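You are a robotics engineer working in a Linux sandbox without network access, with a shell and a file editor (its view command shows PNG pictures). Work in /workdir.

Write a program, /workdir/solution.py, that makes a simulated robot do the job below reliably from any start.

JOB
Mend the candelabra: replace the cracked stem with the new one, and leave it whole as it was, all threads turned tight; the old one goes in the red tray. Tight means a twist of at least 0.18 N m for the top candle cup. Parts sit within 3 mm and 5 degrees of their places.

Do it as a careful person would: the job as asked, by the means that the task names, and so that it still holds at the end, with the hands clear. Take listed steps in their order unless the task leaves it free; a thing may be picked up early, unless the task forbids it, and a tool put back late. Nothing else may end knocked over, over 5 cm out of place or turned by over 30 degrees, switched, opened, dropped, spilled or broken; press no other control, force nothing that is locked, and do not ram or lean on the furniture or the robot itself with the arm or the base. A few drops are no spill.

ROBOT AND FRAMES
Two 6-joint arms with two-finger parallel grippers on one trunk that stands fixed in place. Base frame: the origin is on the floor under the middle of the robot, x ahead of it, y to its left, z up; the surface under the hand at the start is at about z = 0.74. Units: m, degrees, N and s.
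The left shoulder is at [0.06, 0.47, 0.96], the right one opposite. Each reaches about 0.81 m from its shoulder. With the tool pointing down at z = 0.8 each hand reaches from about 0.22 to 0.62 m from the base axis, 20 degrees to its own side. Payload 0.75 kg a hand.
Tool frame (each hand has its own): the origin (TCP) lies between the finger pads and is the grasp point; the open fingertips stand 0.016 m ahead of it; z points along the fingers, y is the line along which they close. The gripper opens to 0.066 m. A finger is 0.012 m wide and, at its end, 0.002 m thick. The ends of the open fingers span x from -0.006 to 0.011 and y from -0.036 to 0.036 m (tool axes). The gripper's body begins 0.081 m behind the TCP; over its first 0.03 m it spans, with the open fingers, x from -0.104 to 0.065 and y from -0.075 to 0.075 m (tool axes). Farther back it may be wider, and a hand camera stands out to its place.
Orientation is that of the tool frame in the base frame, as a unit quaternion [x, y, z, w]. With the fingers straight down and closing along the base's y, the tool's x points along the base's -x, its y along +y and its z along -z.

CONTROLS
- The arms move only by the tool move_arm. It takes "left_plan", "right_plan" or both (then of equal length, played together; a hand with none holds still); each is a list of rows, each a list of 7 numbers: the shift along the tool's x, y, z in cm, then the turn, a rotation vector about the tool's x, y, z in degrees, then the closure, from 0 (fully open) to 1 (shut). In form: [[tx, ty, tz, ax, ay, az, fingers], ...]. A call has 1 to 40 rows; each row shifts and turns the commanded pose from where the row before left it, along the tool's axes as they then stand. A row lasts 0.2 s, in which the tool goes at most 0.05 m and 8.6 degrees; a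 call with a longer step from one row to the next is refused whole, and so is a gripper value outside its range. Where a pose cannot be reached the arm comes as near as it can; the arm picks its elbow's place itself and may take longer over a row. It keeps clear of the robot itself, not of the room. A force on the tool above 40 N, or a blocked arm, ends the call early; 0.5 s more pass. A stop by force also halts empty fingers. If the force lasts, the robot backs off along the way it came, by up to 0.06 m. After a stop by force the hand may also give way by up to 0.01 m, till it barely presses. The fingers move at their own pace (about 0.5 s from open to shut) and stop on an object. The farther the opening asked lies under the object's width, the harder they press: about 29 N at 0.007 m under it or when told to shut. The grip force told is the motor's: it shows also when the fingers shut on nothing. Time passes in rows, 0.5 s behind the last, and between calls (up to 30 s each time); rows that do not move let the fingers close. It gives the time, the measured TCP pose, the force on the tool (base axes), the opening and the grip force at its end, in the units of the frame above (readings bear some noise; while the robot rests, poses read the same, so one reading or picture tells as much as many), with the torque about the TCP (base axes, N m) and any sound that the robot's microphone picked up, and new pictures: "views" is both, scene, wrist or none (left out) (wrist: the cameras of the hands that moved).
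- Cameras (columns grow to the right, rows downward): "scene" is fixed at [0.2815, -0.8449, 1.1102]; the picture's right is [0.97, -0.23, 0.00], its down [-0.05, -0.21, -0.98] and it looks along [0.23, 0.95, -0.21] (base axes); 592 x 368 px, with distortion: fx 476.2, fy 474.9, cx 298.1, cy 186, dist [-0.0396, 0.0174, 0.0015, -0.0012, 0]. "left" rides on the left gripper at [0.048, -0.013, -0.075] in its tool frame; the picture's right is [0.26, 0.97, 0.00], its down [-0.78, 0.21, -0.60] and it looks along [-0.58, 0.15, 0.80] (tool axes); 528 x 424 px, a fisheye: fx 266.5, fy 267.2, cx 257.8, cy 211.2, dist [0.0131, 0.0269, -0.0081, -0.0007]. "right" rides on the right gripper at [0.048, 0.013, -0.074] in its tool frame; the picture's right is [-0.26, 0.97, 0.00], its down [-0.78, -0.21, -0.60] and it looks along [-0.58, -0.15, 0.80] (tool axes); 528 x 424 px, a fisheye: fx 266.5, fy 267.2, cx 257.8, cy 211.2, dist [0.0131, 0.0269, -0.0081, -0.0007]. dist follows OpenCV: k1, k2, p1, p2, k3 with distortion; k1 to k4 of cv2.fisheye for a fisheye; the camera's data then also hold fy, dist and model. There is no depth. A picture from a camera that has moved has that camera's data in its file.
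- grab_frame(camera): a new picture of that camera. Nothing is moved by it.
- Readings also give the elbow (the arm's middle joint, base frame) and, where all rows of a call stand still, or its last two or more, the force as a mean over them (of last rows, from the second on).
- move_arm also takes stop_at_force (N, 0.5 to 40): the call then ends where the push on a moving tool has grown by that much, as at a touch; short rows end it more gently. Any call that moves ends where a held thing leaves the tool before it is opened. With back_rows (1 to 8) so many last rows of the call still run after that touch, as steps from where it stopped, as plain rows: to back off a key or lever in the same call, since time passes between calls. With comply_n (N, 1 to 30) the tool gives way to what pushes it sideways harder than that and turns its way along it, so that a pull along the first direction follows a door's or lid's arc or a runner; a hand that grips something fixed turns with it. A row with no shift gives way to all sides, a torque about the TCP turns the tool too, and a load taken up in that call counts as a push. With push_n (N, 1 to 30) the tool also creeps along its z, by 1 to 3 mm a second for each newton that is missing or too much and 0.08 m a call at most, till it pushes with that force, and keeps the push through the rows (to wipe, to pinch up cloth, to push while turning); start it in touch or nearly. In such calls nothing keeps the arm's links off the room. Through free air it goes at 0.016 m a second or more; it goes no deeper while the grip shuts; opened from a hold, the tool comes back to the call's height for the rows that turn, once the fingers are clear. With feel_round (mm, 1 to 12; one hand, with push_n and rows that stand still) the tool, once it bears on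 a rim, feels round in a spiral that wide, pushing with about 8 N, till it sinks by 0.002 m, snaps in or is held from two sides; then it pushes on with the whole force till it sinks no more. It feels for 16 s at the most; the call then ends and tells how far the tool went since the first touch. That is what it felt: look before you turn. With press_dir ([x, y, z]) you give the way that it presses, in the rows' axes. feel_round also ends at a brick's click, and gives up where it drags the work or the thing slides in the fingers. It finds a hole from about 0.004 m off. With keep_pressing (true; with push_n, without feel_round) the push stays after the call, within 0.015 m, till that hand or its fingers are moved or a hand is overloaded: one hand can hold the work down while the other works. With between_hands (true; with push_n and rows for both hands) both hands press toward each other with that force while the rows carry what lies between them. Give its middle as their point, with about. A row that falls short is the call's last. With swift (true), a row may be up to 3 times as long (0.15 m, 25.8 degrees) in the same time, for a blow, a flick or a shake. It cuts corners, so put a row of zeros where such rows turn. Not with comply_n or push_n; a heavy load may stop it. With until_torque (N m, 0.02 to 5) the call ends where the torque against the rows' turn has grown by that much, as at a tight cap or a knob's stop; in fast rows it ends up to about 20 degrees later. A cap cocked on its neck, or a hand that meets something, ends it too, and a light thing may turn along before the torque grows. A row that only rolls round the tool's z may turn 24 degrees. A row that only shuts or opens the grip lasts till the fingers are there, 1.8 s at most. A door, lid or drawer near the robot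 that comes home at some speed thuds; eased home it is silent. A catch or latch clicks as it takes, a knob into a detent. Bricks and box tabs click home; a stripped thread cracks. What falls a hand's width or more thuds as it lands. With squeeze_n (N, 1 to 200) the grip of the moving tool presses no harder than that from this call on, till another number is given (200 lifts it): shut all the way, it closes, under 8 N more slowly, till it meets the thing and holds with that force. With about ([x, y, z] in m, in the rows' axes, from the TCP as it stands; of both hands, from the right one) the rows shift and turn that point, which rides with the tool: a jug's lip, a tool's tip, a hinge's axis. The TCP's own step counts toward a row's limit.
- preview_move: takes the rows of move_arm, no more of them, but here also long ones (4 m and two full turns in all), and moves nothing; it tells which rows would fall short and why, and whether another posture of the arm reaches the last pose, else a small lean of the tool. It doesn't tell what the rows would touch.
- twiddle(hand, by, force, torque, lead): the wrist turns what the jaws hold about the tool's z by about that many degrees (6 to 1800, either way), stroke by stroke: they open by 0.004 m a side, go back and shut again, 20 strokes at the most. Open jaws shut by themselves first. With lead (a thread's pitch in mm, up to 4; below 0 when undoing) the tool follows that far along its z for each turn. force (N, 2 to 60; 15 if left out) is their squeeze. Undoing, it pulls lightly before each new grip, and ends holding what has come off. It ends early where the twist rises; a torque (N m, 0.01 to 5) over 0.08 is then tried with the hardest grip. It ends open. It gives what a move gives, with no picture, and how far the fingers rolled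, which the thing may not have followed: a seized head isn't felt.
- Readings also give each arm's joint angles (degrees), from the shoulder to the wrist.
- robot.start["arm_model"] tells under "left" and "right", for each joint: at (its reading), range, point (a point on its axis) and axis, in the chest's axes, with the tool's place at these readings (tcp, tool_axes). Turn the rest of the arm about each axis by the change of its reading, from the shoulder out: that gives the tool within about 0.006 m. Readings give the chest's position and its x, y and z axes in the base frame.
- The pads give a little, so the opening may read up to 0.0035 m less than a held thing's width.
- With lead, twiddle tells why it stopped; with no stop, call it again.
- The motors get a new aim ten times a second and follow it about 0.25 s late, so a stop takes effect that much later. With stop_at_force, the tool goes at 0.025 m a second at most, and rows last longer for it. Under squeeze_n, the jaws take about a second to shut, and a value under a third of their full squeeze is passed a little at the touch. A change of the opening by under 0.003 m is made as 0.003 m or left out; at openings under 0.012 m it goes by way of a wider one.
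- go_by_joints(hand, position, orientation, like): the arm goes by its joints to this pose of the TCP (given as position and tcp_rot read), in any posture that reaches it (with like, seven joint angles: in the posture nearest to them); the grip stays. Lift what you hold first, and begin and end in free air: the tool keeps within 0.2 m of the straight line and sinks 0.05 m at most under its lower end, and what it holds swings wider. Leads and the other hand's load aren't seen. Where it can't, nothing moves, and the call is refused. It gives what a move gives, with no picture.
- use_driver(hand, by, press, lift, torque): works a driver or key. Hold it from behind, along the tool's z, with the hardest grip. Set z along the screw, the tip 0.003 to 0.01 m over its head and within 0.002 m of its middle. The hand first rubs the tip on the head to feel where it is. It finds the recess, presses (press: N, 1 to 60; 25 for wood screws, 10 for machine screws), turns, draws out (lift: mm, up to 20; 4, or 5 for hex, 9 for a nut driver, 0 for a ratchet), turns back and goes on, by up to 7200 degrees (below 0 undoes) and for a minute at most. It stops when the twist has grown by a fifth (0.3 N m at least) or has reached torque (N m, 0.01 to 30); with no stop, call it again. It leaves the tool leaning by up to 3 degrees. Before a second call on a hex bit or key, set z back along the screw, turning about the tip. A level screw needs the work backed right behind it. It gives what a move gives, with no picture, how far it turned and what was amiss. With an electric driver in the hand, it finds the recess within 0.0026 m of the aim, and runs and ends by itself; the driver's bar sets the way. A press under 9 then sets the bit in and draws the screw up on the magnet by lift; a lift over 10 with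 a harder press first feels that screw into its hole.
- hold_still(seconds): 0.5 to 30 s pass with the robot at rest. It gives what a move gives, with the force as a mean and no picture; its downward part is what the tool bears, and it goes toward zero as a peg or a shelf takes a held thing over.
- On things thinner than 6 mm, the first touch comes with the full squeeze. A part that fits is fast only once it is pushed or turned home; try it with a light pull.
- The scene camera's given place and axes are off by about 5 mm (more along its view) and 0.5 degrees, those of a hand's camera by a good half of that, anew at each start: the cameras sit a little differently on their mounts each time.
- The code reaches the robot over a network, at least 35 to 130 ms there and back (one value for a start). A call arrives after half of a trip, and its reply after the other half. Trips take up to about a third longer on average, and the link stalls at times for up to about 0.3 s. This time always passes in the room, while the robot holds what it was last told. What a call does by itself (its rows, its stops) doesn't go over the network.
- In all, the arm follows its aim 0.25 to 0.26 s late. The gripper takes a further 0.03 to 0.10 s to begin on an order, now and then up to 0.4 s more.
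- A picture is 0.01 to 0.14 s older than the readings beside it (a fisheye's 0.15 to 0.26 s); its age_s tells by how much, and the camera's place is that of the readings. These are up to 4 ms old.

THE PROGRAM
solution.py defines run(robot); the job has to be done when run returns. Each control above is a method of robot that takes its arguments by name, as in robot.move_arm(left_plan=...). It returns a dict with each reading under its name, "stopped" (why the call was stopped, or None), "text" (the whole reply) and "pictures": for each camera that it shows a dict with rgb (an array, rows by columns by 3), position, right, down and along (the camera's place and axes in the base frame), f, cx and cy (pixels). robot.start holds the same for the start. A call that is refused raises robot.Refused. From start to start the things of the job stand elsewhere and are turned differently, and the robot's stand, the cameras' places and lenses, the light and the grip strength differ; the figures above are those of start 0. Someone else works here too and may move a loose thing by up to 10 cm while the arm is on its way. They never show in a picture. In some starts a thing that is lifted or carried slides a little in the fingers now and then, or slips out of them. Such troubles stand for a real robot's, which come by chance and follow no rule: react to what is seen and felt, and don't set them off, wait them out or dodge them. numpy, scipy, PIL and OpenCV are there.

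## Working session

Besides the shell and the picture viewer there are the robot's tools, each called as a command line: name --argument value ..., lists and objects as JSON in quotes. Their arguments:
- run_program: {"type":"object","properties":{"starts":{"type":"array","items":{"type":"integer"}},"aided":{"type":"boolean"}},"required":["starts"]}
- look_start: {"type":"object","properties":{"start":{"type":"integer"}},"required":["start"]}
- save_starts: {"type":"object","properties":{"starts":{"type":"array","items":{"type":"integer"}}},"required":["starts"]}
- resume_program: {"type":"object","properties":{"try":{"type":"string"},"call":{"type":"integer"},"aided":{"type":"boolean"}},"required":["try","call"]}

Start 0 reads:
time_s: 0.0
left_position: [0.3167, 0.274, 1.1369]
left_tcp_rot: [0.001, 1.0, 0.005, -0.004]
left_force: [0.1, -0.3, -0.9]
left_torque: [0.02, 0.01, 0.01]
left_finger_gap: 0.0659
left_gripper_force: 0.0
left_joint angles: [37.4, -4.8, 0.0, 80.8, -0.1, 104.8, 37.3]
left_elbow: [0.0869, 0.449, 1.2639]
right_position: [0.2873, -0.0269, 1.0644]
right_tcp_rot: [-0.003, 1.0, -0.007, -0.005]
right_force: [0.9, 0.2, -0.2]
right_torque: [0.0, -0.02, 0.0]
right_finger_gap: 0.0659
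right_gripper_force: 0.0
right_joint angles: [62.8, 33.1, 0.0, 40.3, 0.2, 107.6, 62.5]
right_elbow: [0.1581, -0.2799, 1.1792]
chest position: [-0.0, -0.0001, 0.9601]
chest axes: [[1.0, -0.0002, 0.0], [0.0002, 1.0, 0.0], [0.0, 0.0, 1.0]]
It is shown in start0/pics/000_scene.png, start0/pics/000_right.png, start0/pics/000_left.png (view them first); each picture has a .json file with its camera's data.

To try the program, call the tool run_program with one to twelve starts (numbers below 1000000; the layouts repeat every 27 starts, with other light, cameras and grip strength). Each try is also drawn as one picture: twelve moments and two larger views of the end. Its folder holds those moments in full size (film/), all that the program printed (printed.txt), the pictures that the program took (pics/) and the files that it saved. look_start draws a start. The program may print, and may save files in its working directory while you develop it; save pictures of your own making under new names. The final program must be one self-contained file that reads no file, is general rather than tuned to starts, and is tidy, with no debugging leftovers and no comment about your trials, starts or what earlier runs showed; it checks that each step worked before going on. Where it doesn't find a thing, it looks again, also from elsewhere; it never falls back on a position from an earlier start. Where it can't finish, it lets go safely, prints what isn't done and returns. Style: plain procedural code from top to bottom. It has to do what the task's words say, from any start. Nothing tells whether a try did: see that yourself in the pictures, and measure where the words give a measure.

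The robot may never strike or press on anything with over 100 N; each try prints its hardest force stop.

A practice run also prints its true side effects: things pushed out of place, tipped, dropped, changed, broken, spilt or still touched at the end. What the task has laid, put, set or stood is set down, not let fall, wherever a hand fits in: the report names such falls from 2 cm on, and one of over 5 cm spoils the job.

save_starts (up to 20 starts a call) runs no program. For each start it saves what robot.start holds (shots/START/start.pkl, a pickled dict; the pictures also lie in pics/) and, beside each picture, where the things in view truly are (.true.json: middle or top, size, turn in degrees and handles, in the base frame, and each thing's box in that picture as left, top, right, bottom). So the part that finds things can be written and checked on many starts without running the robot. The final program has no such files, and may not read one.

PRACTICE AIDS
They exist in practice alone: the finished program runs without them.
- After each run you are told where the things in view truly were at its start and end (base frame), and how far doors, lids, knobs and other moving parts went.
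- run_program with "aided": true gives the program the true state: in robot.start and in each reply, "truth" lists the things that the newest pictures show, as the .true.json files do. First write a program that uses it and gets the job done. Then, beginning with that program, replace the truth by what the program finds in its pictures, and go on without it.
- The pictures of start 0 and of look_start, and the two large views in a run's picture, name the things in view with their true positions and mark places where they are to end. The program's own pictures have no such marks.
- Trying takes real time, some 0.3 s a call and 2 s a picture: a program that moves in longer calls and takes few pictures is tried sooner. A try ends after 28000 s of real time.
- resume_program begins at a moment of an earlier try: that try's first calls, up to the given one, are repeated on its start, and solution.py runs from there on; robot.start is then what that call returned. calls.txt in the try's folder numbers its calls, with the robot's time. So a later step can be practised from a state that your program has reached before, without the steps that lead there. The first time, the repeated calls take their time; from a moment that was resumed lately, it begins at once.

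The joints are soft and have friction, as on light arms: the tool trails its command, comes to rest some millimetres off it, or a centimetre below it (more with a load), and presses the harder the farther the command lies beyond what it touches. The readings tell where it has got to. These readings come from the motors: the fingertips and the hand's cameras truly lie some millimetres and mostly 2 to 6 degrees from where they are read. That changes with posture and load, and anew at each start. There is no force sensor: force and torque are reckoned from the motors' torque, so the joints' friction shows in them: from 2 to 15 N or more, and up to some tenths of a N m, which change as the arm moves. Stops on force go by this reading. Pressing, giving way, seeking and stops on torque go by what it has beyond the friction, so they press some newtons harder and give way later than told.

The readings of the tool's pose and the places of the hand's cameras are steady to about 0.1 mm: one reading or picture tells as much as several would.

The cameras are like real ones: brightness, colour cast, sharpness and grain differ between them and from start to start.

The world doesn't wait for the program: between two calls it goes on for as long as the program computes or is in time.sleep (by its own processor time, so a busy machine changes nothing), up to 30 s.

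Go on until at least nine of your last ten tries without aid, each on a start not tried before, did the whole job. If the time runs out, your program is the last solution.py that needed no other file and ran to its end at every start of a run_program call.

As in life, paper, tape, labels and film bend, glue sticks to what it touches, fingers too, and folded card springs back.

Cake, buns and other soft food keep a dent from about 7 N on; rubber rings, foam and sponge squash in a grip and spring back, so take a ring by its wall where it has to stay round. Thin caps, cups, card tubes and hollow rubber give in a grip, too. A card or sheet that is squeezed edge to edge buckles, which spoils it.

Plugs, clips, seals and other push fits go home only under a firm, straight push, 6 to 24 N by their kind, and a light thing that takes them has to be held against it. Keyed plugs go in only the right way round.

```bash
cd /workdir; ls -laR . | head -50; cat start0/pics/*.json; nproc; free -g; python3 -c "import cv2, scipy, numpy; print(cv2.__version__, scipy.__version__, numpy.__version__)"
```

```text
.:
total 16
drwxr-xr-x  4 agent agent 4096 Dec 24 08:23 .
drwxr-xr-x 22 root  root  4096 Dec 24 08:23 ..
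drwxr-xr-x  2 agent agent 4096 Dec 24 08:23 pics
drwxr-xr-x  3 agent agent 4096 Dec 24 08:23 start0

./pics:
total 8
drwxr-xr-x 2 agent agent 4096 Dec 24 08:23 .
drwxr-xr-x 4 agent agent 4096 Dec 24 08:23 ..

./start0:
total 12
drwxr-xr-x 3 agent agent 4096 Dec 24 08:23 .
drwxr-xr-x 4 agent agent 4096 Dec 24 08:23 ..
drwxr-xr-x 2 agent agent 4096 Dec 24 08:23 pics

./start0/pics:
total 932
drwxr-xr-x 2 agent agent   4096 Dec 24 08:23 .
drwxr-xr-x 3 agent agent   4096 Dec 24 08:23 ..
-rw-r--r-- 1 agent agent    273 Jan  1  1970 000_left.json
-rw-r--r-- 1 agent agent 292405 Jan  1  1970 000_left.png
-rw-r--r-- 1 agent agent    277 Jan  1  1970 000_right.json
-rw-r--r-- 1 agent agent 287782 Jan  1  1970 000_right.png
-rw-r--r-- 1 agent agent    278 Jan  1  1970 000_scene.json
-rw-r--r-- 1 agent agent 345900 Jan  1  1970 000_scene.png
{"position": [0.2686, 0.2598, 1.2112], "right": [-0.2547, 0.967, 0.0129], "down": [0.7819, 0.1981, 0.5912], "along": [0.569, 0.1606, -0.8065], "f": 266.5, "cx": 257.8, "cy": 211.2, "fy": 267.2, "dist": [0.0131, 0.0269, -0.0081, -0.0007], "model": "fisheye", "age_s": 0.203}{"position": [0.2397, -0.0131, 1.1393], "right": [0.2514, 0.9678, -0.0158], "down": [0.7831, -0.1938, 0.5909], "along": [0.5688, -0.1608, -0.8066], "f": 266.5, "cx": 257.8, "cy": 211.2, "fy": 267.2, "dist": [0.0131, 0.0269, -0.0081, -0.0007], "model": "fisheye", "age_s": 0.19}{"position": [0.2815, -0.8449, 1.1102], "right": [0.9722, -0.2341, 0.0], "down": [-0.0495, -0.2058, -0.9773], "along": [0.2288, 0.9502, -0.2116], "f": 476.2, "cx": 298.1, "cy": 186.0, "fy": 474.9, "dist": [-0.0396, 0.0174, 0.0015, -0.0012, 0], "model": "radial", "age_s": 0.038}2
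               total        used        free      shared  buff/cache   available
Mem:               3           0           3           0           0           3
Swap:              0           0           0
4.12.0 1.16.1 2.3.5
```

View /workdir/start0/pics/000_scene.png

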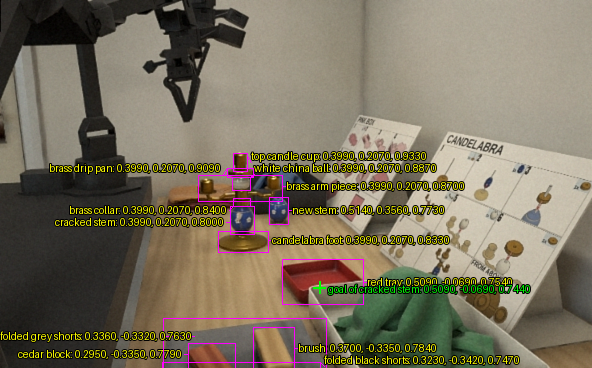

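View /workdir/start0/pics/000_right.png

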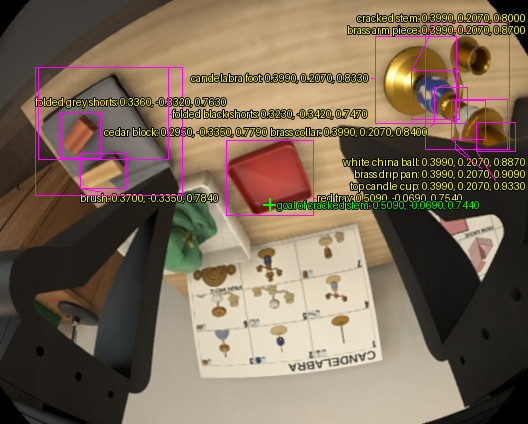

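View /workdir/start0/pics/000_left.png

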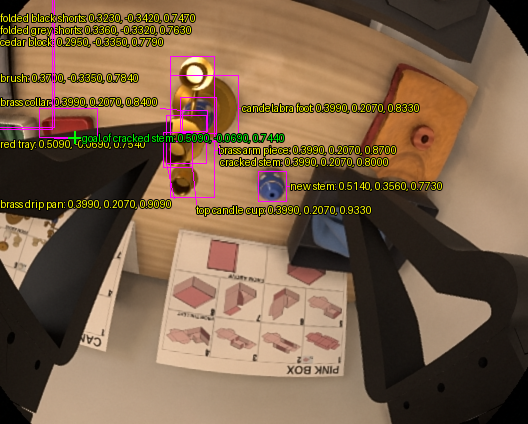

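save_starts --starts '[0,1,2,3,4,5,6,7,8,9,10,11,12,13,14,15,16,17,18,19]'

```text
shots/0: start.pkl, pics/000_scene.true.json, pics/000_right.true.json, pics/000_left.true.json
shots/1: start.pkl, pics/000_scene.true.json, pics/000_right.true.json, pics/000_left.true.json
shots/2: start.pkl, pics/000_scene.true.json, pics/000_right.true.json, pics/000_left.true.json
shots/3: start.pkl, pics/000_scene.true.json, pics/000_right.true.json, pics/000_left.true.json
shots/4: start.pkl, pics/000_scene.true.json, pics/000_right.true.json, pics/000_left.true.json
shots/5: start.pkl, pics/000_scene.true.json, pics/000_right.true.json, pics/000_left.true.json
shots/6: start.pkl, pics/000_scene.true.json, pics/000_right.true.json, pics/000_left.true.json
shots/7: start.pkl, pics/000_scene.true.json, pics/000_right.true.json, pics/000_left.true.json
shots/8: start.pkl, pics/000_scene.true.json, pics/000_right.true.json, pics/000_left.true.json
shots/9: start.pkl, pics/000_scene.true.json, pics/000_right.true.json, pics/000_left.true.json
shots/10: start.pkl, pics/000_scene.true.json, pics/000_right.true.json, pics/000_left.true.json
shots/11: start.pkl, pics/000_scene.true.json, pics/000_right.true.json, pics/000_left.true.json
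shots/12: start.pkl, pics/000_scene.true.json, pics/000_right.true.json, pics/000_left.true.json
shots/13: start.pkl, pics/000_scene.true.json, pics/000_right.true.json, pics/000_left.true.json
shots/14: start.pkl, pics/000_scene.true.json, pics/000_right.true.json, pics/000_left.true.json
shots/15: start.pkl, pics/000_scene.true.json, pics/000_right.true.json, pics/000_left.true.json
shots/16: start.pkl, pics/000_scene.true.json, pics/000_right.true.json, pics/000_left.true.json
shots/17: start.pkl, pics/000_scene.true.json, pics/000_right.true.json, pics/000_left.true.json
shots/18: start.pkl, pics/000_scene.true.json, pics/000_right.true.json, pics/000_left.true.json
shots/19: start.pkl, pics/000_scene.true.json, pics/000_right.true.json, pics/000_left.true.json
```

save_starts --starts '[20,21,22,23,24,25,26]'

```text
shots/20: start.pkl, pics/000_scene.true.json, pics/000_right.true.json, pics/000_left.true.json
shots/21: start.pkl, pics/000_scene.true.json, pics/000_right.true.json, pics/000_left.true.json
shots/22: start.pkl, pics/000_scene.true.json, pics/000_right.true.json, pics/000_left.true.json
shots/23: start.pkl, pics/000_scene.true.json, pics/000_right.true.json, pics/000_left.true.json
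shots/24: start.pkl, pics/000_scene.true.json, pics/000_right.true.json, pics/000_left.true.json
shots/25: start.pkl, pics/000_scene.true.json, pics/000_right.true.json, pics/000_left.true.json
shots/26: start.pkl, pics/000_scene.true.json, pics/000_right.true.json, pics/000_left.true.json
```

```bash
cd /workdir; ls shots/0 shots/0/pics; cat shots/0/pics/000_scene.true.json; echo; python3 -c "
import pickle
s=pickle.load(open('shots/0/start.pkl','rb'))
for k,v in s.items():
    if k!='pictures': print(k, v)
print({k:list(v.keys()) for k,v in s['pictures'].items()})
"
```

```text
shots/0:
pics
start.pkl

shots/0/pics:
000_left.json
000_left.png
000_left.true.json
000_right.json
000_right.png
000_right.true.json
000_scene.json
000_scene.png
000_scene.true.json
{"time_s": 0.0, "things": [{"name": "candelabra foot", "centre": [0.399, 0.207, 0.833], "size": [0.116, 0.116, 0.186], "yaw": 1.0, "tilt": 0, "foot_top_z": [0.74, 0.925], "box": [218, 231, 268, 252]}, {"name": "new stem", "centre": [0.514, 0.356, 0.773], "size": [0.052, 0.052, 0.065], "yaw": -69.0, "tilt": 0, "foot_top_z": [0.74, 0.805], "box": [269, 197, 288, 224]}, {"name": "brass collar", "centre": [0.399, 0.207, 0.84], "size": [0.036, 0.036, 0.014], "yaw": 1.0, "tilt": 0, "foot_top_z": [0.833, 0.847], "box": [233, 198, 250, 206]}, {"name": "brass arm piece", "centre": [0.399, 0.207, 0.87], "size": [0.194, 0.042, 0.049], "yaw": 1.0, "tilt": 0, "foot_top_z": [0.846, 0.894], "box": [198, 175, 282, 201]}, {"name": "white china ball", "centre": [0.399, 0.207, 0.887], "size": [0.04, 0.04, 0.032], "yaw": 1.0, "tilt": 0, "foot_top_z": [0.871, 0.903], "box": [232, 177, 250, 190]}, {"name": "brass drip pan", "centre": [0.399, 0.207, 0.909], "size": [0.056, 0.056, 0.012], "yaw": 1.0, "tilt": 0, "foot_top_z": [0.903, 0.915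], "box": [227, 168, 253, 177]}, {"name": "top candle cup", "centre": [0.399, 0.207, 0.933], "size": [0.032, 0.03, 0.036], "yaw": 1.0, "tilt": 0, "foot_top_z": [0.915, 0.951], "box": [233, 153, 247, 171]}, {"name": "cracked stem", "centre": [0.399, 0.207, 0.8], "size": [0.052, 0.052, 0.065], "yaw": 1.0, "tilt": 0, "foot_top_z": [0.768, 0.833], "box": [230, 206, 254, 234]}, {"name": "scrap tray", "top": [0.509, -0.069, 0.744], "size": [0.114, 0.114], "yaw": -85.0}, {"name": "red tray", "centre": [0.509, -0.069, 0.754], "size": [0.12, 0.12, 0.028], "yaw": -85.0, "tilt": 0, "foot_top_z": [0.74, 0.768], "box": [282, 259, 363, 304]}, {"name": "cedar block", "centre": [0.295, -0.335, 0.779], "size": [0.07, 0.035, 0.018], "yaw": -73.0, "tilt": 0, "foot_top_z": [0.77, 0.788], "box": [188, 343, 235, 375]}, {"name": "brush", "centre": [0.37, -0.335, 0.784], "size": [0.09, 0.033, 0.027], "yaw": -88.0, "tilt": 0, "foot_top_z": [0.77, 0.797], "box": [253, 327, 294, 375]}, {"name": "folded grey shorts", "centre": [0.336, -0.332, 0.763], "size": [0.223, 0.2, 0.015], "yaw": -89.0, "tilt": 0, "foot_top_z": [0.755, 0.77], "box": [163, 318, 326, 375]}, {"name": "folded black shorts", "centre": [0.323, -0.342, 0.747], "size": [0.223, 0.2, 0.015], "yaw": -91.0, "tilt": 0, "foot_top_z": [0.737, 0.756], "box": [162, 362, 320, 375]}]}
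stopped None
text time_s: 0.0
left_position: [0.3167, 0.274, 1.1369]
left_tcp_rot: [0.001, 1.0, 0.005, -0.004]
left_force: [0.1, -0.3, -0.9]
left_torque: [0.02, 0.01, 0.01]
left_finger_gap: 0.0659
left_gripper_force: 0.0
left_joint angles: [37.4, -4.8, 0.0, 80.8, -0.1, 104.8, 37.3]
left_elbow: [0.0869, 0.449, 1.2639]
right_position: [0.2873, -0.0269, 1.0644]
right_tcp_rot: [-0.003, 1.0, -0.007, -0.005]
right_force: [0.9, 0.2, -0.2]
right_torque: [0.0, -0.02, 0.0]
right_finger_gap: 0.0659
right_gripper_force: 0.0
right_joint angles: [62.8, 33.1, 0.0, 40.3, 0.2, 107.6, 62.5]
right_elbow: [0.1581, -0.2799, 1.1792]
chest position: [-0.0, -0.0001, 0.9601]
chest axes: [[1.0, -0.0002, 0.0], [0.0002, 1.0, 0.0], [0.0, 0.0, 1.0]]
time_s 0.0
left_position [0.3167, 0.274, 1.1369]
left_tcp_rot [0.001, 1.0, 0.005, -0.004]
left_force [0.1, -0.3, -0.9]
left_torque [0.02, 0.01, 0.01]
left_finger_gap 0.0659
left_gripper_force 0.0
left_joint angles [37.4, -4.8, 0.0, 80.8, -0.1, 104.8, 37.3]
left_elbow [0.0869, 0.449, 1.2639]
right_position [0.2873, -0.0269, 1.0644]
right_tcp_rot [-0.003, 1.0, -0.007, -0.005]
right_force [0.9, 0.2, -0.2]
right_torque [0.0, -0.02, 0.0]
right_finger_gap 0.0659
right_gripper_force 0.0
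right_joint angles [62.8, 33.1, 0.0, 40.3, 0.2, 107.6, 62.5]
right_elbow [0.1581, -0.2799, 1.1792]
chest position [-0.0, -0.0001, 0.9601]
chest axes [[1.0, -0.0002, 0.0], [0.0002, 1.0, 0.0], [0.0, 0.0, 1.0]]
arm_model {'left': {'at': [37.43, -4.78, 0.0, 80.76, -0.11, 104.8, 37.29], 'range': [[-175.0, 175.0], [-104.0, 70.0], [0.0, 0.0], [2.0, 178.0], [-175.0, 175.0], [-105.0, 126.0], [-175.0, 175.0]], 'point': [[0.06, 0.47, -0.048], [0.06, 0.47, 0.0], [0.06, 0.47, 0.0], [0.0873, 0.4491, 0.3039], [0.2414, 0.3312, 0.3524], [0.3184, 0.2722, 0.3766], [0.3174, 0.2732, 0.2719]], 'axis': [[0.0, 0.0, -1.0], [0.6078, 0.7941, 0.0], [0.0, 0.0, 0.0], [0.6078, 0.7941, 0.0], [-0.7704, 0.5897, -0.2422], [0.6074, 0.7944, 0.0019], [0.0097, -0.0097, 0.9999]], 'slides': [False, False, False, False, False, False, False], 'tcp': [0.3166, 0.2742, 0.1769], 'tool_axes': [[-1.0, 0.0011, 0.0089], [0.0012, 1.0, 0.0097], [-0.0089, 0.0097, -0.9999]]}, 'right': {'at': [62.79, 33.14, 0.0, 40.3, 0.18, 107.57, 62.52], 'range': [[-175.0, 175.0], [-104.0, 70.0], [0.0, 0.0], [2.0, 178.0], [-175.0, 175.0], [-105.0, 126.0], [-175.0, 175.0]], 'point': [[0.06, -0.47, -0.0481], [0.06, -0.47, 0.0], [0.06, -0.47, 0.0], [0.1578, -0.2798, 0.2187], [0.2454, -0.1093, 0.2757], [0.2893, -0.0241, 0.3042], [0.2881, -0.0256, 0.1995]], 'axis': [[0.0, 0.0, 1.0], [-0.8894, 0.4572, 0.0], [0.0, 0.0, 0.0], [-0.8894, 0.4572, 0.0], [0.4382, 0.8525, 0.2851], [-0.8898, 0.4564, 0.0031], [-0.0108, -0.0142, -0.9998]], 'slides': [False, False, False, False, False, False, False], 'tcp': [0.2872, -0.0269, 0.1045], 'tool_axes': [[-0.9999, -0.0049, 0.01], [-0.005, 0.9999, -0.0142], [-0.01, -0.0142, -0.9999]]}}
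{'scene': ['position', 'right', 'down', 'along', 'f', 'cx', 'cy', 'fy', 'dist', 'model', 'age_s', 'rgb'], 'right': ['position', 'right', 'down', 'along', 'f', 'cx', 'cy', 'fy', 'dist', 'model', 'age_s', 'rgb'], 'left': ['position', 'right', 'down', 'along', 'f', 'cx', 'cy', 'fy', 'dist', 'model', 'age_s', 'rgb']}
```

```bash
cd /workdir; python3 -c "
import pickle, json
for i in range(27):
    s=pickle.load(open(f'shots/{i}/start.pkl','rb'))
    th={}
    for c in ['scene','left','right']:
        for t in json.load(open(f'shots/{i}/pics/000_{c}.true.json'))['things']:
            th[t['name']]=t
    print(i, 'L',s['left_position'],'R',s['right_position'],'cam',s['pictures']['scene']['position'], s['chest position'])
    main=['candelabra foot','new stem','brass arm piece','red tray']
    print('   ',[(n.split()[-1],th[n]['centre'],th[n]['size'],th[n]['yaw']) for n in main if n in th])
    print('      ', [n for n in th if n not in main+['scrap tray','cracked stem','brass collar','white china ball','brass drip pan','top candle cup']])
"
```

```text
0 L [0.3167, 0.274, 1.1369] R [0.2873, -0.0269, 1.0644] cam [ 0.2815 -0.8449  1.1102] [-0.0, -0.0001, 0.9601]
    [('foot', [0.399, 0.207, 0.833], [0.116, 0.116, 0.186], 1.0), ('stem', [0.514, 0.356, 0.773], [0.052, 0.052, 0.065], -69.0), ('piece', [0.399, 0.207, 0.87], [0.194, 0.042, 0.049], 1.0), ('tray', [0.509, -0.069, 0.754], [0.12, 0.12, 0.028], -85.0)]
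       ['cedar block', 'brush', 'folded grey shorts', 'folded black shorts']
1 L [0.3188, 0.1534, 1.0654] R [0.2732, -0.0937, 1.0651] cam [ 0.193  -0.6709  1.5337] [-0.0002, -0.0, 0.96]
    [('foot', [0.434, 0.086, 0.833], [0.116, 0.116, 0.186], -5.0), ('stem', [0.514, 0.266, 0.773], [0.052, 0.052, 0.065], -85.0), ('piece', [0.434, 0.086, 0.87], [0.194, 0.042, 0.049], -5.0), ('tray', [0.49, -0.119, 0.754], [0.12, 0.12, 0.028], -76.0)]
       ['cedar block', 'folded grey shorts', 'brush', 'folded black shorts']
2 L [0.3207, 0.1484, 1.0653] R [0.3185, -0.1501, 1.0654] cam [ 0.1862 -0.8096  1.2623] [0.0, 0.0001, 0.9599]
    [('foot', [0.449, 0.038, 0.833], [0.116, 0.116, 0.186], -14.0), ('stem', [0.484, 0.286, 0.773], [0.052, 0.052, 0.065], -74.0), ('piece', [0.449, 0.038, 0.87], [0.194, 0.042, 0.049], -14.0), ('tray', [0.521, -0.115, 0.754], [0.12, 0.12, 0.028], -91.0)]
       ['brush', 'cedar block', 'folded grey shorts', 'folded black shorts', 'green t-shirt', 'white tray']
3 L [0.3103, 0.1691, 1.0657] R [0.2659, -0.1122, 1.0659] cam [ 0.154  -0.7572  1.4663] [-0.0002, -0.0002, 0.9603]
    [('foot', [0.462, 0.057, 0.833], [0.116, 0.116, 0.186], -29.0), ('stem', [0.461, 0.222, 0.773], [0.052, 0.052, 0.065], -60.0), ('piece', [0.462, 0.057, 0.87], [0.194, 0.042, 0.049], -29.0), ('tray', [0.424, -0.161, 0.754], [0.12, 0.12, 0.028], -103.0)]
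       ['cedar ring', 'cedar block', 'folded grey shorts', 'brush', 'folded orange t-shirt']
4 L [0.3276, 0.2594, 1.0668] R [0.2822, -0.0576, 1.0647] cam [ 0.3047 -0.6009  1.5957] [0.0002, -0.0, 0.96]
    [('foot', [0.44, 0.162, 0.833], [0.116, 0.116, 0.186], -6.0), ('stem', [0.555, 0.346, 0.773], [0.052, 0.052, 0.065], -91.0), ('piece', [0.44, 0.162, 0.87], [0.194, 0.042, 0.049], -6.0), ('tray', [0.496, -0.069, 0.754], [0.12, 0.12, 0.028], -90.0)]
       ['cedar block', 'folded grey shorts', 'brush', 'folded black shorts', 'cedar ring']
5 L [0.3055, 0.1769, 1.0654] R [0.2767, -0.079, 1.0926] cam [ 0.2858 -0.5972  1.6025] [-0.0, 0.0, 0.96]
    [('foot', [0.529, 0.154, 0.833], [0.116, 0.116, 0.186], -19.0), ('stem', [0.548, 0.278, 0.773], [0.052, 0.052, 0.065], -89.0), ('piece', [0.529, 0.154, 0.87], [0.194, 0.042, 0.049], -19.0), ('tray', [0.515, -0.11, 0.754], [0.12, 0.12, 0.028], -109.0)]
       ['cedar block']
6 L [0.303, 0.1823, 1.1253] R [0.2769, -0.0771, 1.0644] cam [ 0.0474 -0.6702  1.4901] [0.0001, 0.0001, 0.96]
    [('foot', [0.449, 0.09, 0.833], [0.116, 0.116, 0.186], 45.0), ('stem', [0.496, 0.255, 0.773], [0.052, 0.052, 0.065], -120.0), ('piece', [0.449, 0.09, 0.87], [0.194, 0.042, 0.049], 45.0), ('tray', [0.511, -0.171, 0.754], [0.12, 0.12, 0.028], -92.0)]
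       []
7 L [0.2833, 0.2124, 1.1424] R [0.2831, -0.0577, 1.0992] cam [ 0.0858 -0.6589  1.4913] [0.0001, 0.0002, 0.96]
    [('foot', [0.475, 0.167, 0.833], [0.116, 0.116, 0.186], -41.0), ('stem', [0.485, 0.302, 0.773], [0.052, 0.052, 0.065], -78.0), ('piece', [0.475, 0.167, 0.87], [0.194, 0.042, 0.049], -41.0), ('tray', [0.421, -0.106, 0.754], [0.12, 0.12, 0.028], -117.0)]
       []
8 L [0.31, 0.1701, 1.0657] R [0.2794, -0.0705, 1.0649] cam [ 0.0712 -0.9194  1.7588] [0.0002, -0.0002, 0.96]
    [('foot', [0.408, 0.072, 0.833], [0.116, 0.116, 0.186], -73.0), ('stem', [0.509, 0.304, 0.773], [0.052, 0.052, 0.065], -64.0), ('piece', [0.408, 0.072, 0.87], [0.194, 0.042, 0.049], -73.0), ('tray', [0.474, -0.101, 0.754], [0.12, 0.12, 0.028], -95.0)]
       ['cedar block', 'brush', 'folded grey shorts', 'folded black shorts']
9 L [0.3714, 0.2649, 1.0665] R [0.2848, -0.0488, 1.065] cam [ 0.1014 -0.593   1.5516] [-0.0, -0.0001, 0.96]
    [('foot', [0.493, 0.131, 0.833], [0.116, 0.116, 0.186], -9.0), ('stem', [0.484, 0.275, 0.773], [0.052, 0.052, 0.065], -109.0), ('piece', [0.493, 0.131, 0.87], [0.194, 0.042, 0.049], -9.0), ('tray', [0.449, -0.097, 0.754], [0.12, 0.12, 0.028], -85.0)]
       ['cedar ring', 'folded orange t-shirt', 'folded red t-shirt', 'cedar block', 'blue shorts', 'brush']
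10 L [0.2969, 0.1922, 1.1269] R [0.2703, -0.101, 1.0653] cam [ 0.1709 -0.6765  1.4879] [-0.0001, 0.0002, 0.96]
    [('foot', [0.42, 0.086, 0.833], [0.116, 0.116, 0.186], 59.0), ('stem', [0.552, 0.37, 0.773], [0.052, 0.052, 0.065], -81.0), ('piece', [0.42, 0.086, 0.87], [0.194, 0.042, 0.049], 59.0), ('tray', [0.565, -0.077, 0.754], [0.12, 0.12, 0.028], -87.0)]
       ['cedar block', 'folded grey shorts', 'brush', 'folded black shorts']
11 L [0.3142, 0.1617, 1.0658] R [0.2817, -0.0612, 1.0646] cam [ 0.1084 -0.6648  1.6172] [0.0, 0.0002, 0.9599]
    [('foot', [0.398, 0.098, 0.833], [0.116, 0.116, 0.186], -41.0), ('stem', [0.466, 0.265, 0.773], [0.052, 0.052, 0.065], -113.0), ('piece', [0.398, 0.098, 0.87], [0.194, 0.042, 0.049], -41.0), ('tray', [0.496, -0.159, 0.754], [0.12, 0.12, 0.028], -94.0)]
       ['cedar ring']
12 L [0.3045, 0.1806, 1.0653] R [0.2802, -0.0681, 1.0642] cam [-0.4688 -1.7786  1.6955] [-0.0001, -0.0, 0.9601]
    [('foot', [0.364, 0.082, 0.833], [0.116, 0.116, 0.186], 41.0), ('stem', [0.51, 0.34, 0.773], [0.052, 0.052, 0.065], -100.0), ('piece', [0.364, 0.082, 0.87], [0.194, 0.042, 0.049], 41.0), ('tray', [0.464, -0.084, 0.754], [0.12, 0.12, 0.028], -94.0)]
       ['cedar block', 'brush', 'folded grey shorts', 'folded black shorts']
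13 L [0.2693, 0.1048, 1.0869] R [0.3062, -0.176, 1.1059] cam [ 0.2527 -0.7208  1.5788] [0.0, -0.0002, 0.96]
    [('foot', [0.378, -0.008, 0.833], [0.116, 0.116, 0.186], -71.0), ('stem', [0.482, 0.282, 0.773], [0.052, 0.052, 0.065], -86.0), ('piece', [0.378, -0.008, 0.87], [0.194, 0.042, 0.049], -71.0), ('tray', [0.478, -0.161, 0.754], [0.12, 0.12, 0.028], -89.0)]
       ['brush', 'cedar block', 'folded grey shorts', 'folded black shorts']
14 L [0.3074, 0.1754, 1.0659] R [0.2841, -0.051, 1.0648] cam [-1.009  -1.3168  2.0097] [0.0001, -0.0, 0.9601]
    [('foot', [0.336, 0.081, 0.833], [0.116, 0.116, 0.186], -13.0), ('stem', [0.477, 0.268, 0.773], [0.052, 0.052, 0.065], -110.0), ('piece', [0.336, 0.081, 0.87], [0.194, 0.042, 0.049], -13.0), ('tray', [0.51, -0.119, 0.754], [0.12, 0.12, 0.028], -85.0)]
       ['cedar block', 'brush', 'folded grey shorts']
15 L [0.3532, 0.223, 1.0655] R [0.2742, -0.0896, 1.093] cam [ 0.1124 -0.6634  1.4829] [-0.0002, -0.0001, 0.96]
    [('foot', [0.446, 0.056, 0.833], [0.116, 0.116, 0.186], -50.0), ('stem', [0.473, 0.295, 0.773], [0.052, 0.052, 0.065], -109.0), ('piece', [0.446, 0.056, 0.87], [0.194, 0.042, 0.049], -50.0), ('tray', [0.517, -0.123, 0.754], [0.12, 0.12, 0.028], -81.0)]
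       ['cedar block', 'cedar ring', 'brush', 'folded grey shorts']
16 L [0.35, 0.2291, 1.0661] R [0.2889, -0.0095, 1.0645] cam [ 0.0066 -1.0434  1.3448] [0.0, -0.0, 0.96]
    [('foot', [0.366, 0.132, 0.833], [0.116, 0.116, 0.186], -54.0), ('stem', [0.516, 0.44, 0.773], [0.052, 0.052, 0.065], -92.0), ('piece', [0.366, 0.132, 0.87], [0.194, 0.042, 0.049], -54.0), ('tray', [0.484, -0.035, 0.754], [0.12, 0.12, 0.028], -93.0)]
       ['cedar block', 'brush', 'folded grey shorts', 'folded black shorts']
17 L [0.2614, 0.3266, 1.1946] R [0.3955, -0.4712, 1.0355] cam [ 0.028  -0.5029  1.7074] [0.0001, 0.0, 0.96]
    [('foot', [0.375, 0.349, 0.833], [0.116, 0.116, 0.186], 20.0), ('stem', [0.526, 0.379, 0.773], [0.052, 0.052, 0.065], -99.0), ('piece', [0.375, 0.349, 0.87], [0.194, 0.042, 0.049], 20.0)]
       ['brush', 'cedar block', 'folded grey shorts', 'folded black shorts', 'green t-shirt', 'white tray']
18 L [0.3075, 0.1737, 1.066] R [0.2703, -0.1003, 1.105] cam [ 0.0696 -0.9227  1.7393] [0.0, 0.0001, 0.9601]
    [('foot', [0.458, 0.089, 0.833], [0.116, 0.116, 0.186], 4.0), ('stem', [0.447, 0.295, 0.773], [0.052, 0.052, 0.065], -61.0), ('piece', [0.458, 0.089, 0.87], [0.194, 0.042, 0.049], 4.0), ('tray', [0.43, -0.106, 0.754], [0.12, 0.12, 0.028], -116.0)]
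       ['cedar block', 'brush', 'folded grey shorts']
19 L [0.3559, 0.2186, 1.0658] R [0.2846, -0.0444, 1.0646] cam [ 0.031  -0.801   1.7831] [-0.0001, 0.0002, 0.9599]
    [('foot', [0.482, 0.105, 0.833], [0.116, 0.116, 0.186], 12.0), ('stem', [0.512, 0.32, 0.773], [0.052, 0.052, 0.065], -77.0), ('piece', [0.482, 0.105, 0.87], [0.194, 0.042, 0.049], 12.0), ('tray', [0.456, -0.059, 0.754], [0.12, 0.12, 0.028], -89.0)]
       ['cedar block', 'brush', 'folded grey shorts', 'folded black shorts']
20 L [0.3556, 0.2184, 1.0655] R [0.2749, -0.0876, 1.0649] cam [ 0.1179 -1.102   1.6278] [0.0001, 0.0001, 0.9601]
    [('foot', [0.36, 0.086, 0.833], [0.116, 0.116, 0.186], 51.0), ('stem', [0.49, 0.271, 0.773], [0.052, 0.052, 0.065], -56.0), ('piece', [0.36, 0.086, 0.87], [0.194, 0.042, 0.049], 51.0), ('tray', [0.429, -0.16, 0.754], [0.12, 0.12, 0.028], -122.0)]
       ['cedar ring', 'folded orange t-shirt', 'folded red t-shirt', 'blue shorts']
21 L [0.3178, 0.2733, 1.1432] R [0.287, -0.0328, 1.0644] cam [ 0.2685 -0.7685  1.424 ] [0.0, 0.0, 0.96]
    [('foot', [0.419, 0.159, 0.833], [0.116, 0.116, 0.186], -25.0), ('stem', [0.435, 0.292, 0.773], [0.052, 0.052, 0.065], -78.0), ('piece', [0.419, 0.159, 0.87], [0.194, 0.042, 0.049], -25.0), ('tray', [0.44, -0.128, 0.754], [0.12, 0.12, 0.028], -79.0)]
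       []
22 L [0.3466, 0.2324, 1.066] R [0.2696, -0.1031, 1.1119] cam [ 0.1785 -0.6524  1.5209] [0.0, -0.0, 0.9599]
    [('foot', [0.476, 0.089, 0.833], [0.116, 0.116, 0.186], 10.0), ('stem', [0.458, 0.297, 0.773], [0.052, 0.052, 0.065], -106.0), ('piece', [0.476, 0.089, 0.87], [0.194, 0.042, 0.049], 10.0), ('tray', [0.464, -0.114, 0.754], [0.12, 0.12, 0.028], -62.0)]
       ['cedar ring', 'cedar block', 'brush', 'folded orange t-shirt', 'folded grey shorts']
23 L [0.2814, 0.2157, 1.148] R [0.2885, -0.0143, 1.0639] cam [ 0.2952 -0.7625  1.4605] [-0.0, -0.0002, 0.9599]
    [('foot', [0.462, 0.172, 0.833], [0.116, 0.116, 0.186], 32.0), ('stem', [0.515, 0.322, 0.773], [0.052, 0.052, 0.065], -127.0), ('piece', [0.462, 0.172, 0.87], [0.194, 0.042, 0.049], 32.0), ('tray', [0.425, -0.101, 0.754], [0.12, 0.12, 0.028], -90.0)]
       []
24 L [0.2958, 0.1942, 1.117] R [0.2873, -0.0309, 1.0644] cam [ 0.1392 -0.5809  1.6376] [-0.0001, 0.0001, 0.96]
    [('foot', [0.377, 0.123, 0.833], [0.116, 0.116, 0.186], 57.0), ('stem', [0.435, 0.301, 0.773], [0.052, 0.052, 0.065], -74.0), ('piece', [0.377, 0.123, 0.87], [0.194, 0.042, 0.049], 57.0), ('tray', [0.426, -0.098, 0.754], [0.12, 0.12, 0.028], -82.0)]
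       []
25 L [0.347, 0.2334, 1.0662] R [0.2834, -0.0545, 1.0649] cam [ 0.1967 -0.9481  1.6994] [0.0001, -0.0001, 0.9599]
    [('foot', [0.442, 0.111, 0.833], [0.116, 0.116, 0.186], -73.0), ('stem', [0.538, 0.349, 0.773], [0.052, 0.052, 0.065], -51.0), ('piece', [0.442, 0.111, 0.87], [0.194, 0.042, 0.049], -73.0), ('tray', [0.477, -0.065, 0.754], [0.12, 0.12, 0.028], -95.0)]
       ['cedar block', 'folded grey shorts', 'brush', 'folded black shorts']
26 L [0.2651, 0.1162, 1.0889] R [0.2764, -0.0818, 1.0651] cam [ 0.2324 -0.707   1.4944] [-0.0001, -0.0, 0.9599]
    [('foot', [0.432, 0.046, 0.833], [0.116, 0.116, 0.186], 48.0), ('stem', [0.503, 0.314, 0.773], [0.052, 0.052, 0.065], -52.0), ('piece', [0.432, 0.046, 0.87], [0.194, 0.042, 0.049], 48.0), ('tray', [0.448, -0.124, 0.754], [0.12, 0.12, 0.028], -99.0)]
       ['cedar block', 'brush', 'folded grey shorts', 'folded black shorts']
```

```bash
cd /workdir; mkdir -p dev; python3 -c "
from PIL import Image
for name,rng in [('a',range(0,9)),('b',range(9,18)),('c',range(18,27))]:
    W=Image.new('RGB',(592*3,368*3))
    for k,i in enumerate(rng):
        W.paste(Image.open(f'shots/{i}/pics/000_scene.png'),(592*(k%3),368*(k//3)))
    W.save(f'dev/scenes_{name}.png')
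"
```

```text
(no output)
```

View /workdir/dev/scenes_a.png

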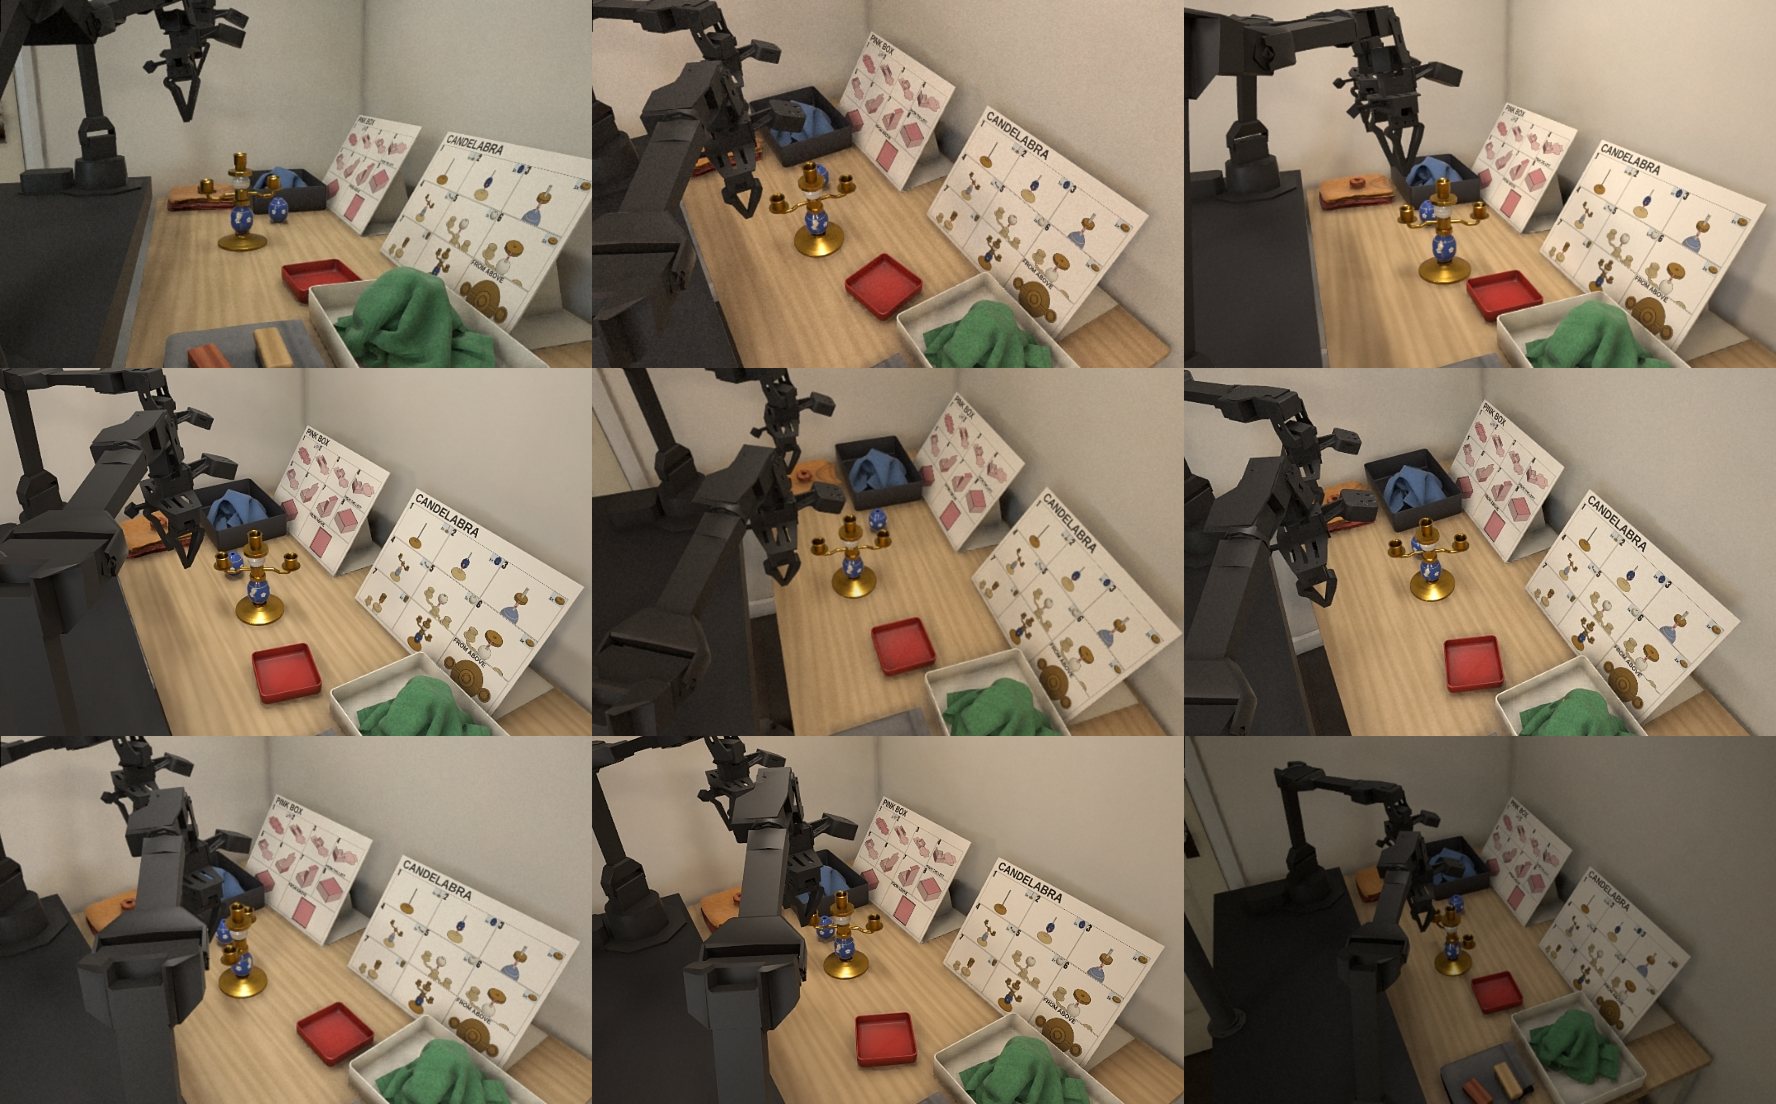

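View /workdir/dev/scenes_b.png

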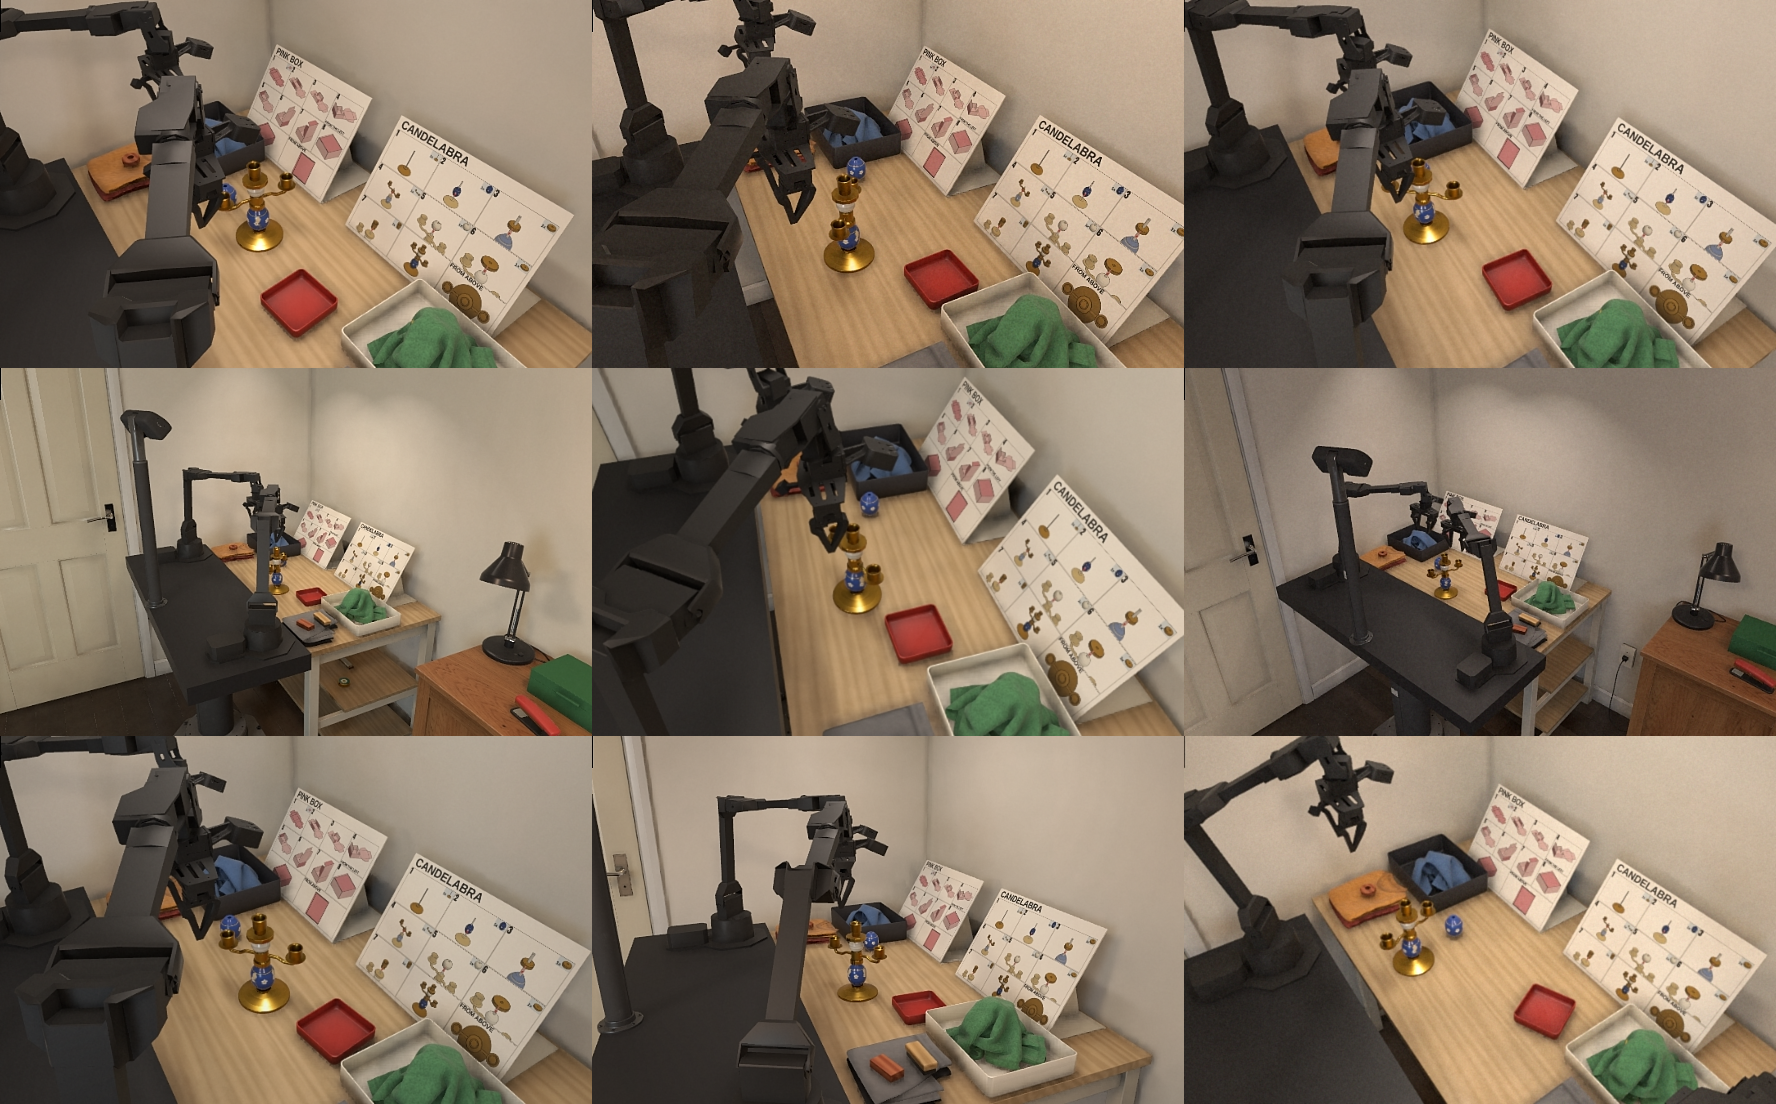

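```bash
cd /workdir; python3 -c "
from PIL import Image
W=Image.new('RGB',(528*3,424*2))
for k,i in enumerate([1,2,17]):
    W.paste(Image.open(f'shots/{i}/pics/000_left.png'),(528*k,0))
    W.paste(Image.open(f'shots/{i}/pics/000_right.png'),(528*k,424))
W.save('dev/w.png')
Image.open('shots/2/pics/000_scene.png').crop((190,130,592,368)).resize((1608,952),Image.LANCZOS).save('dev/z.png')
"
```

```text
(no output)
```

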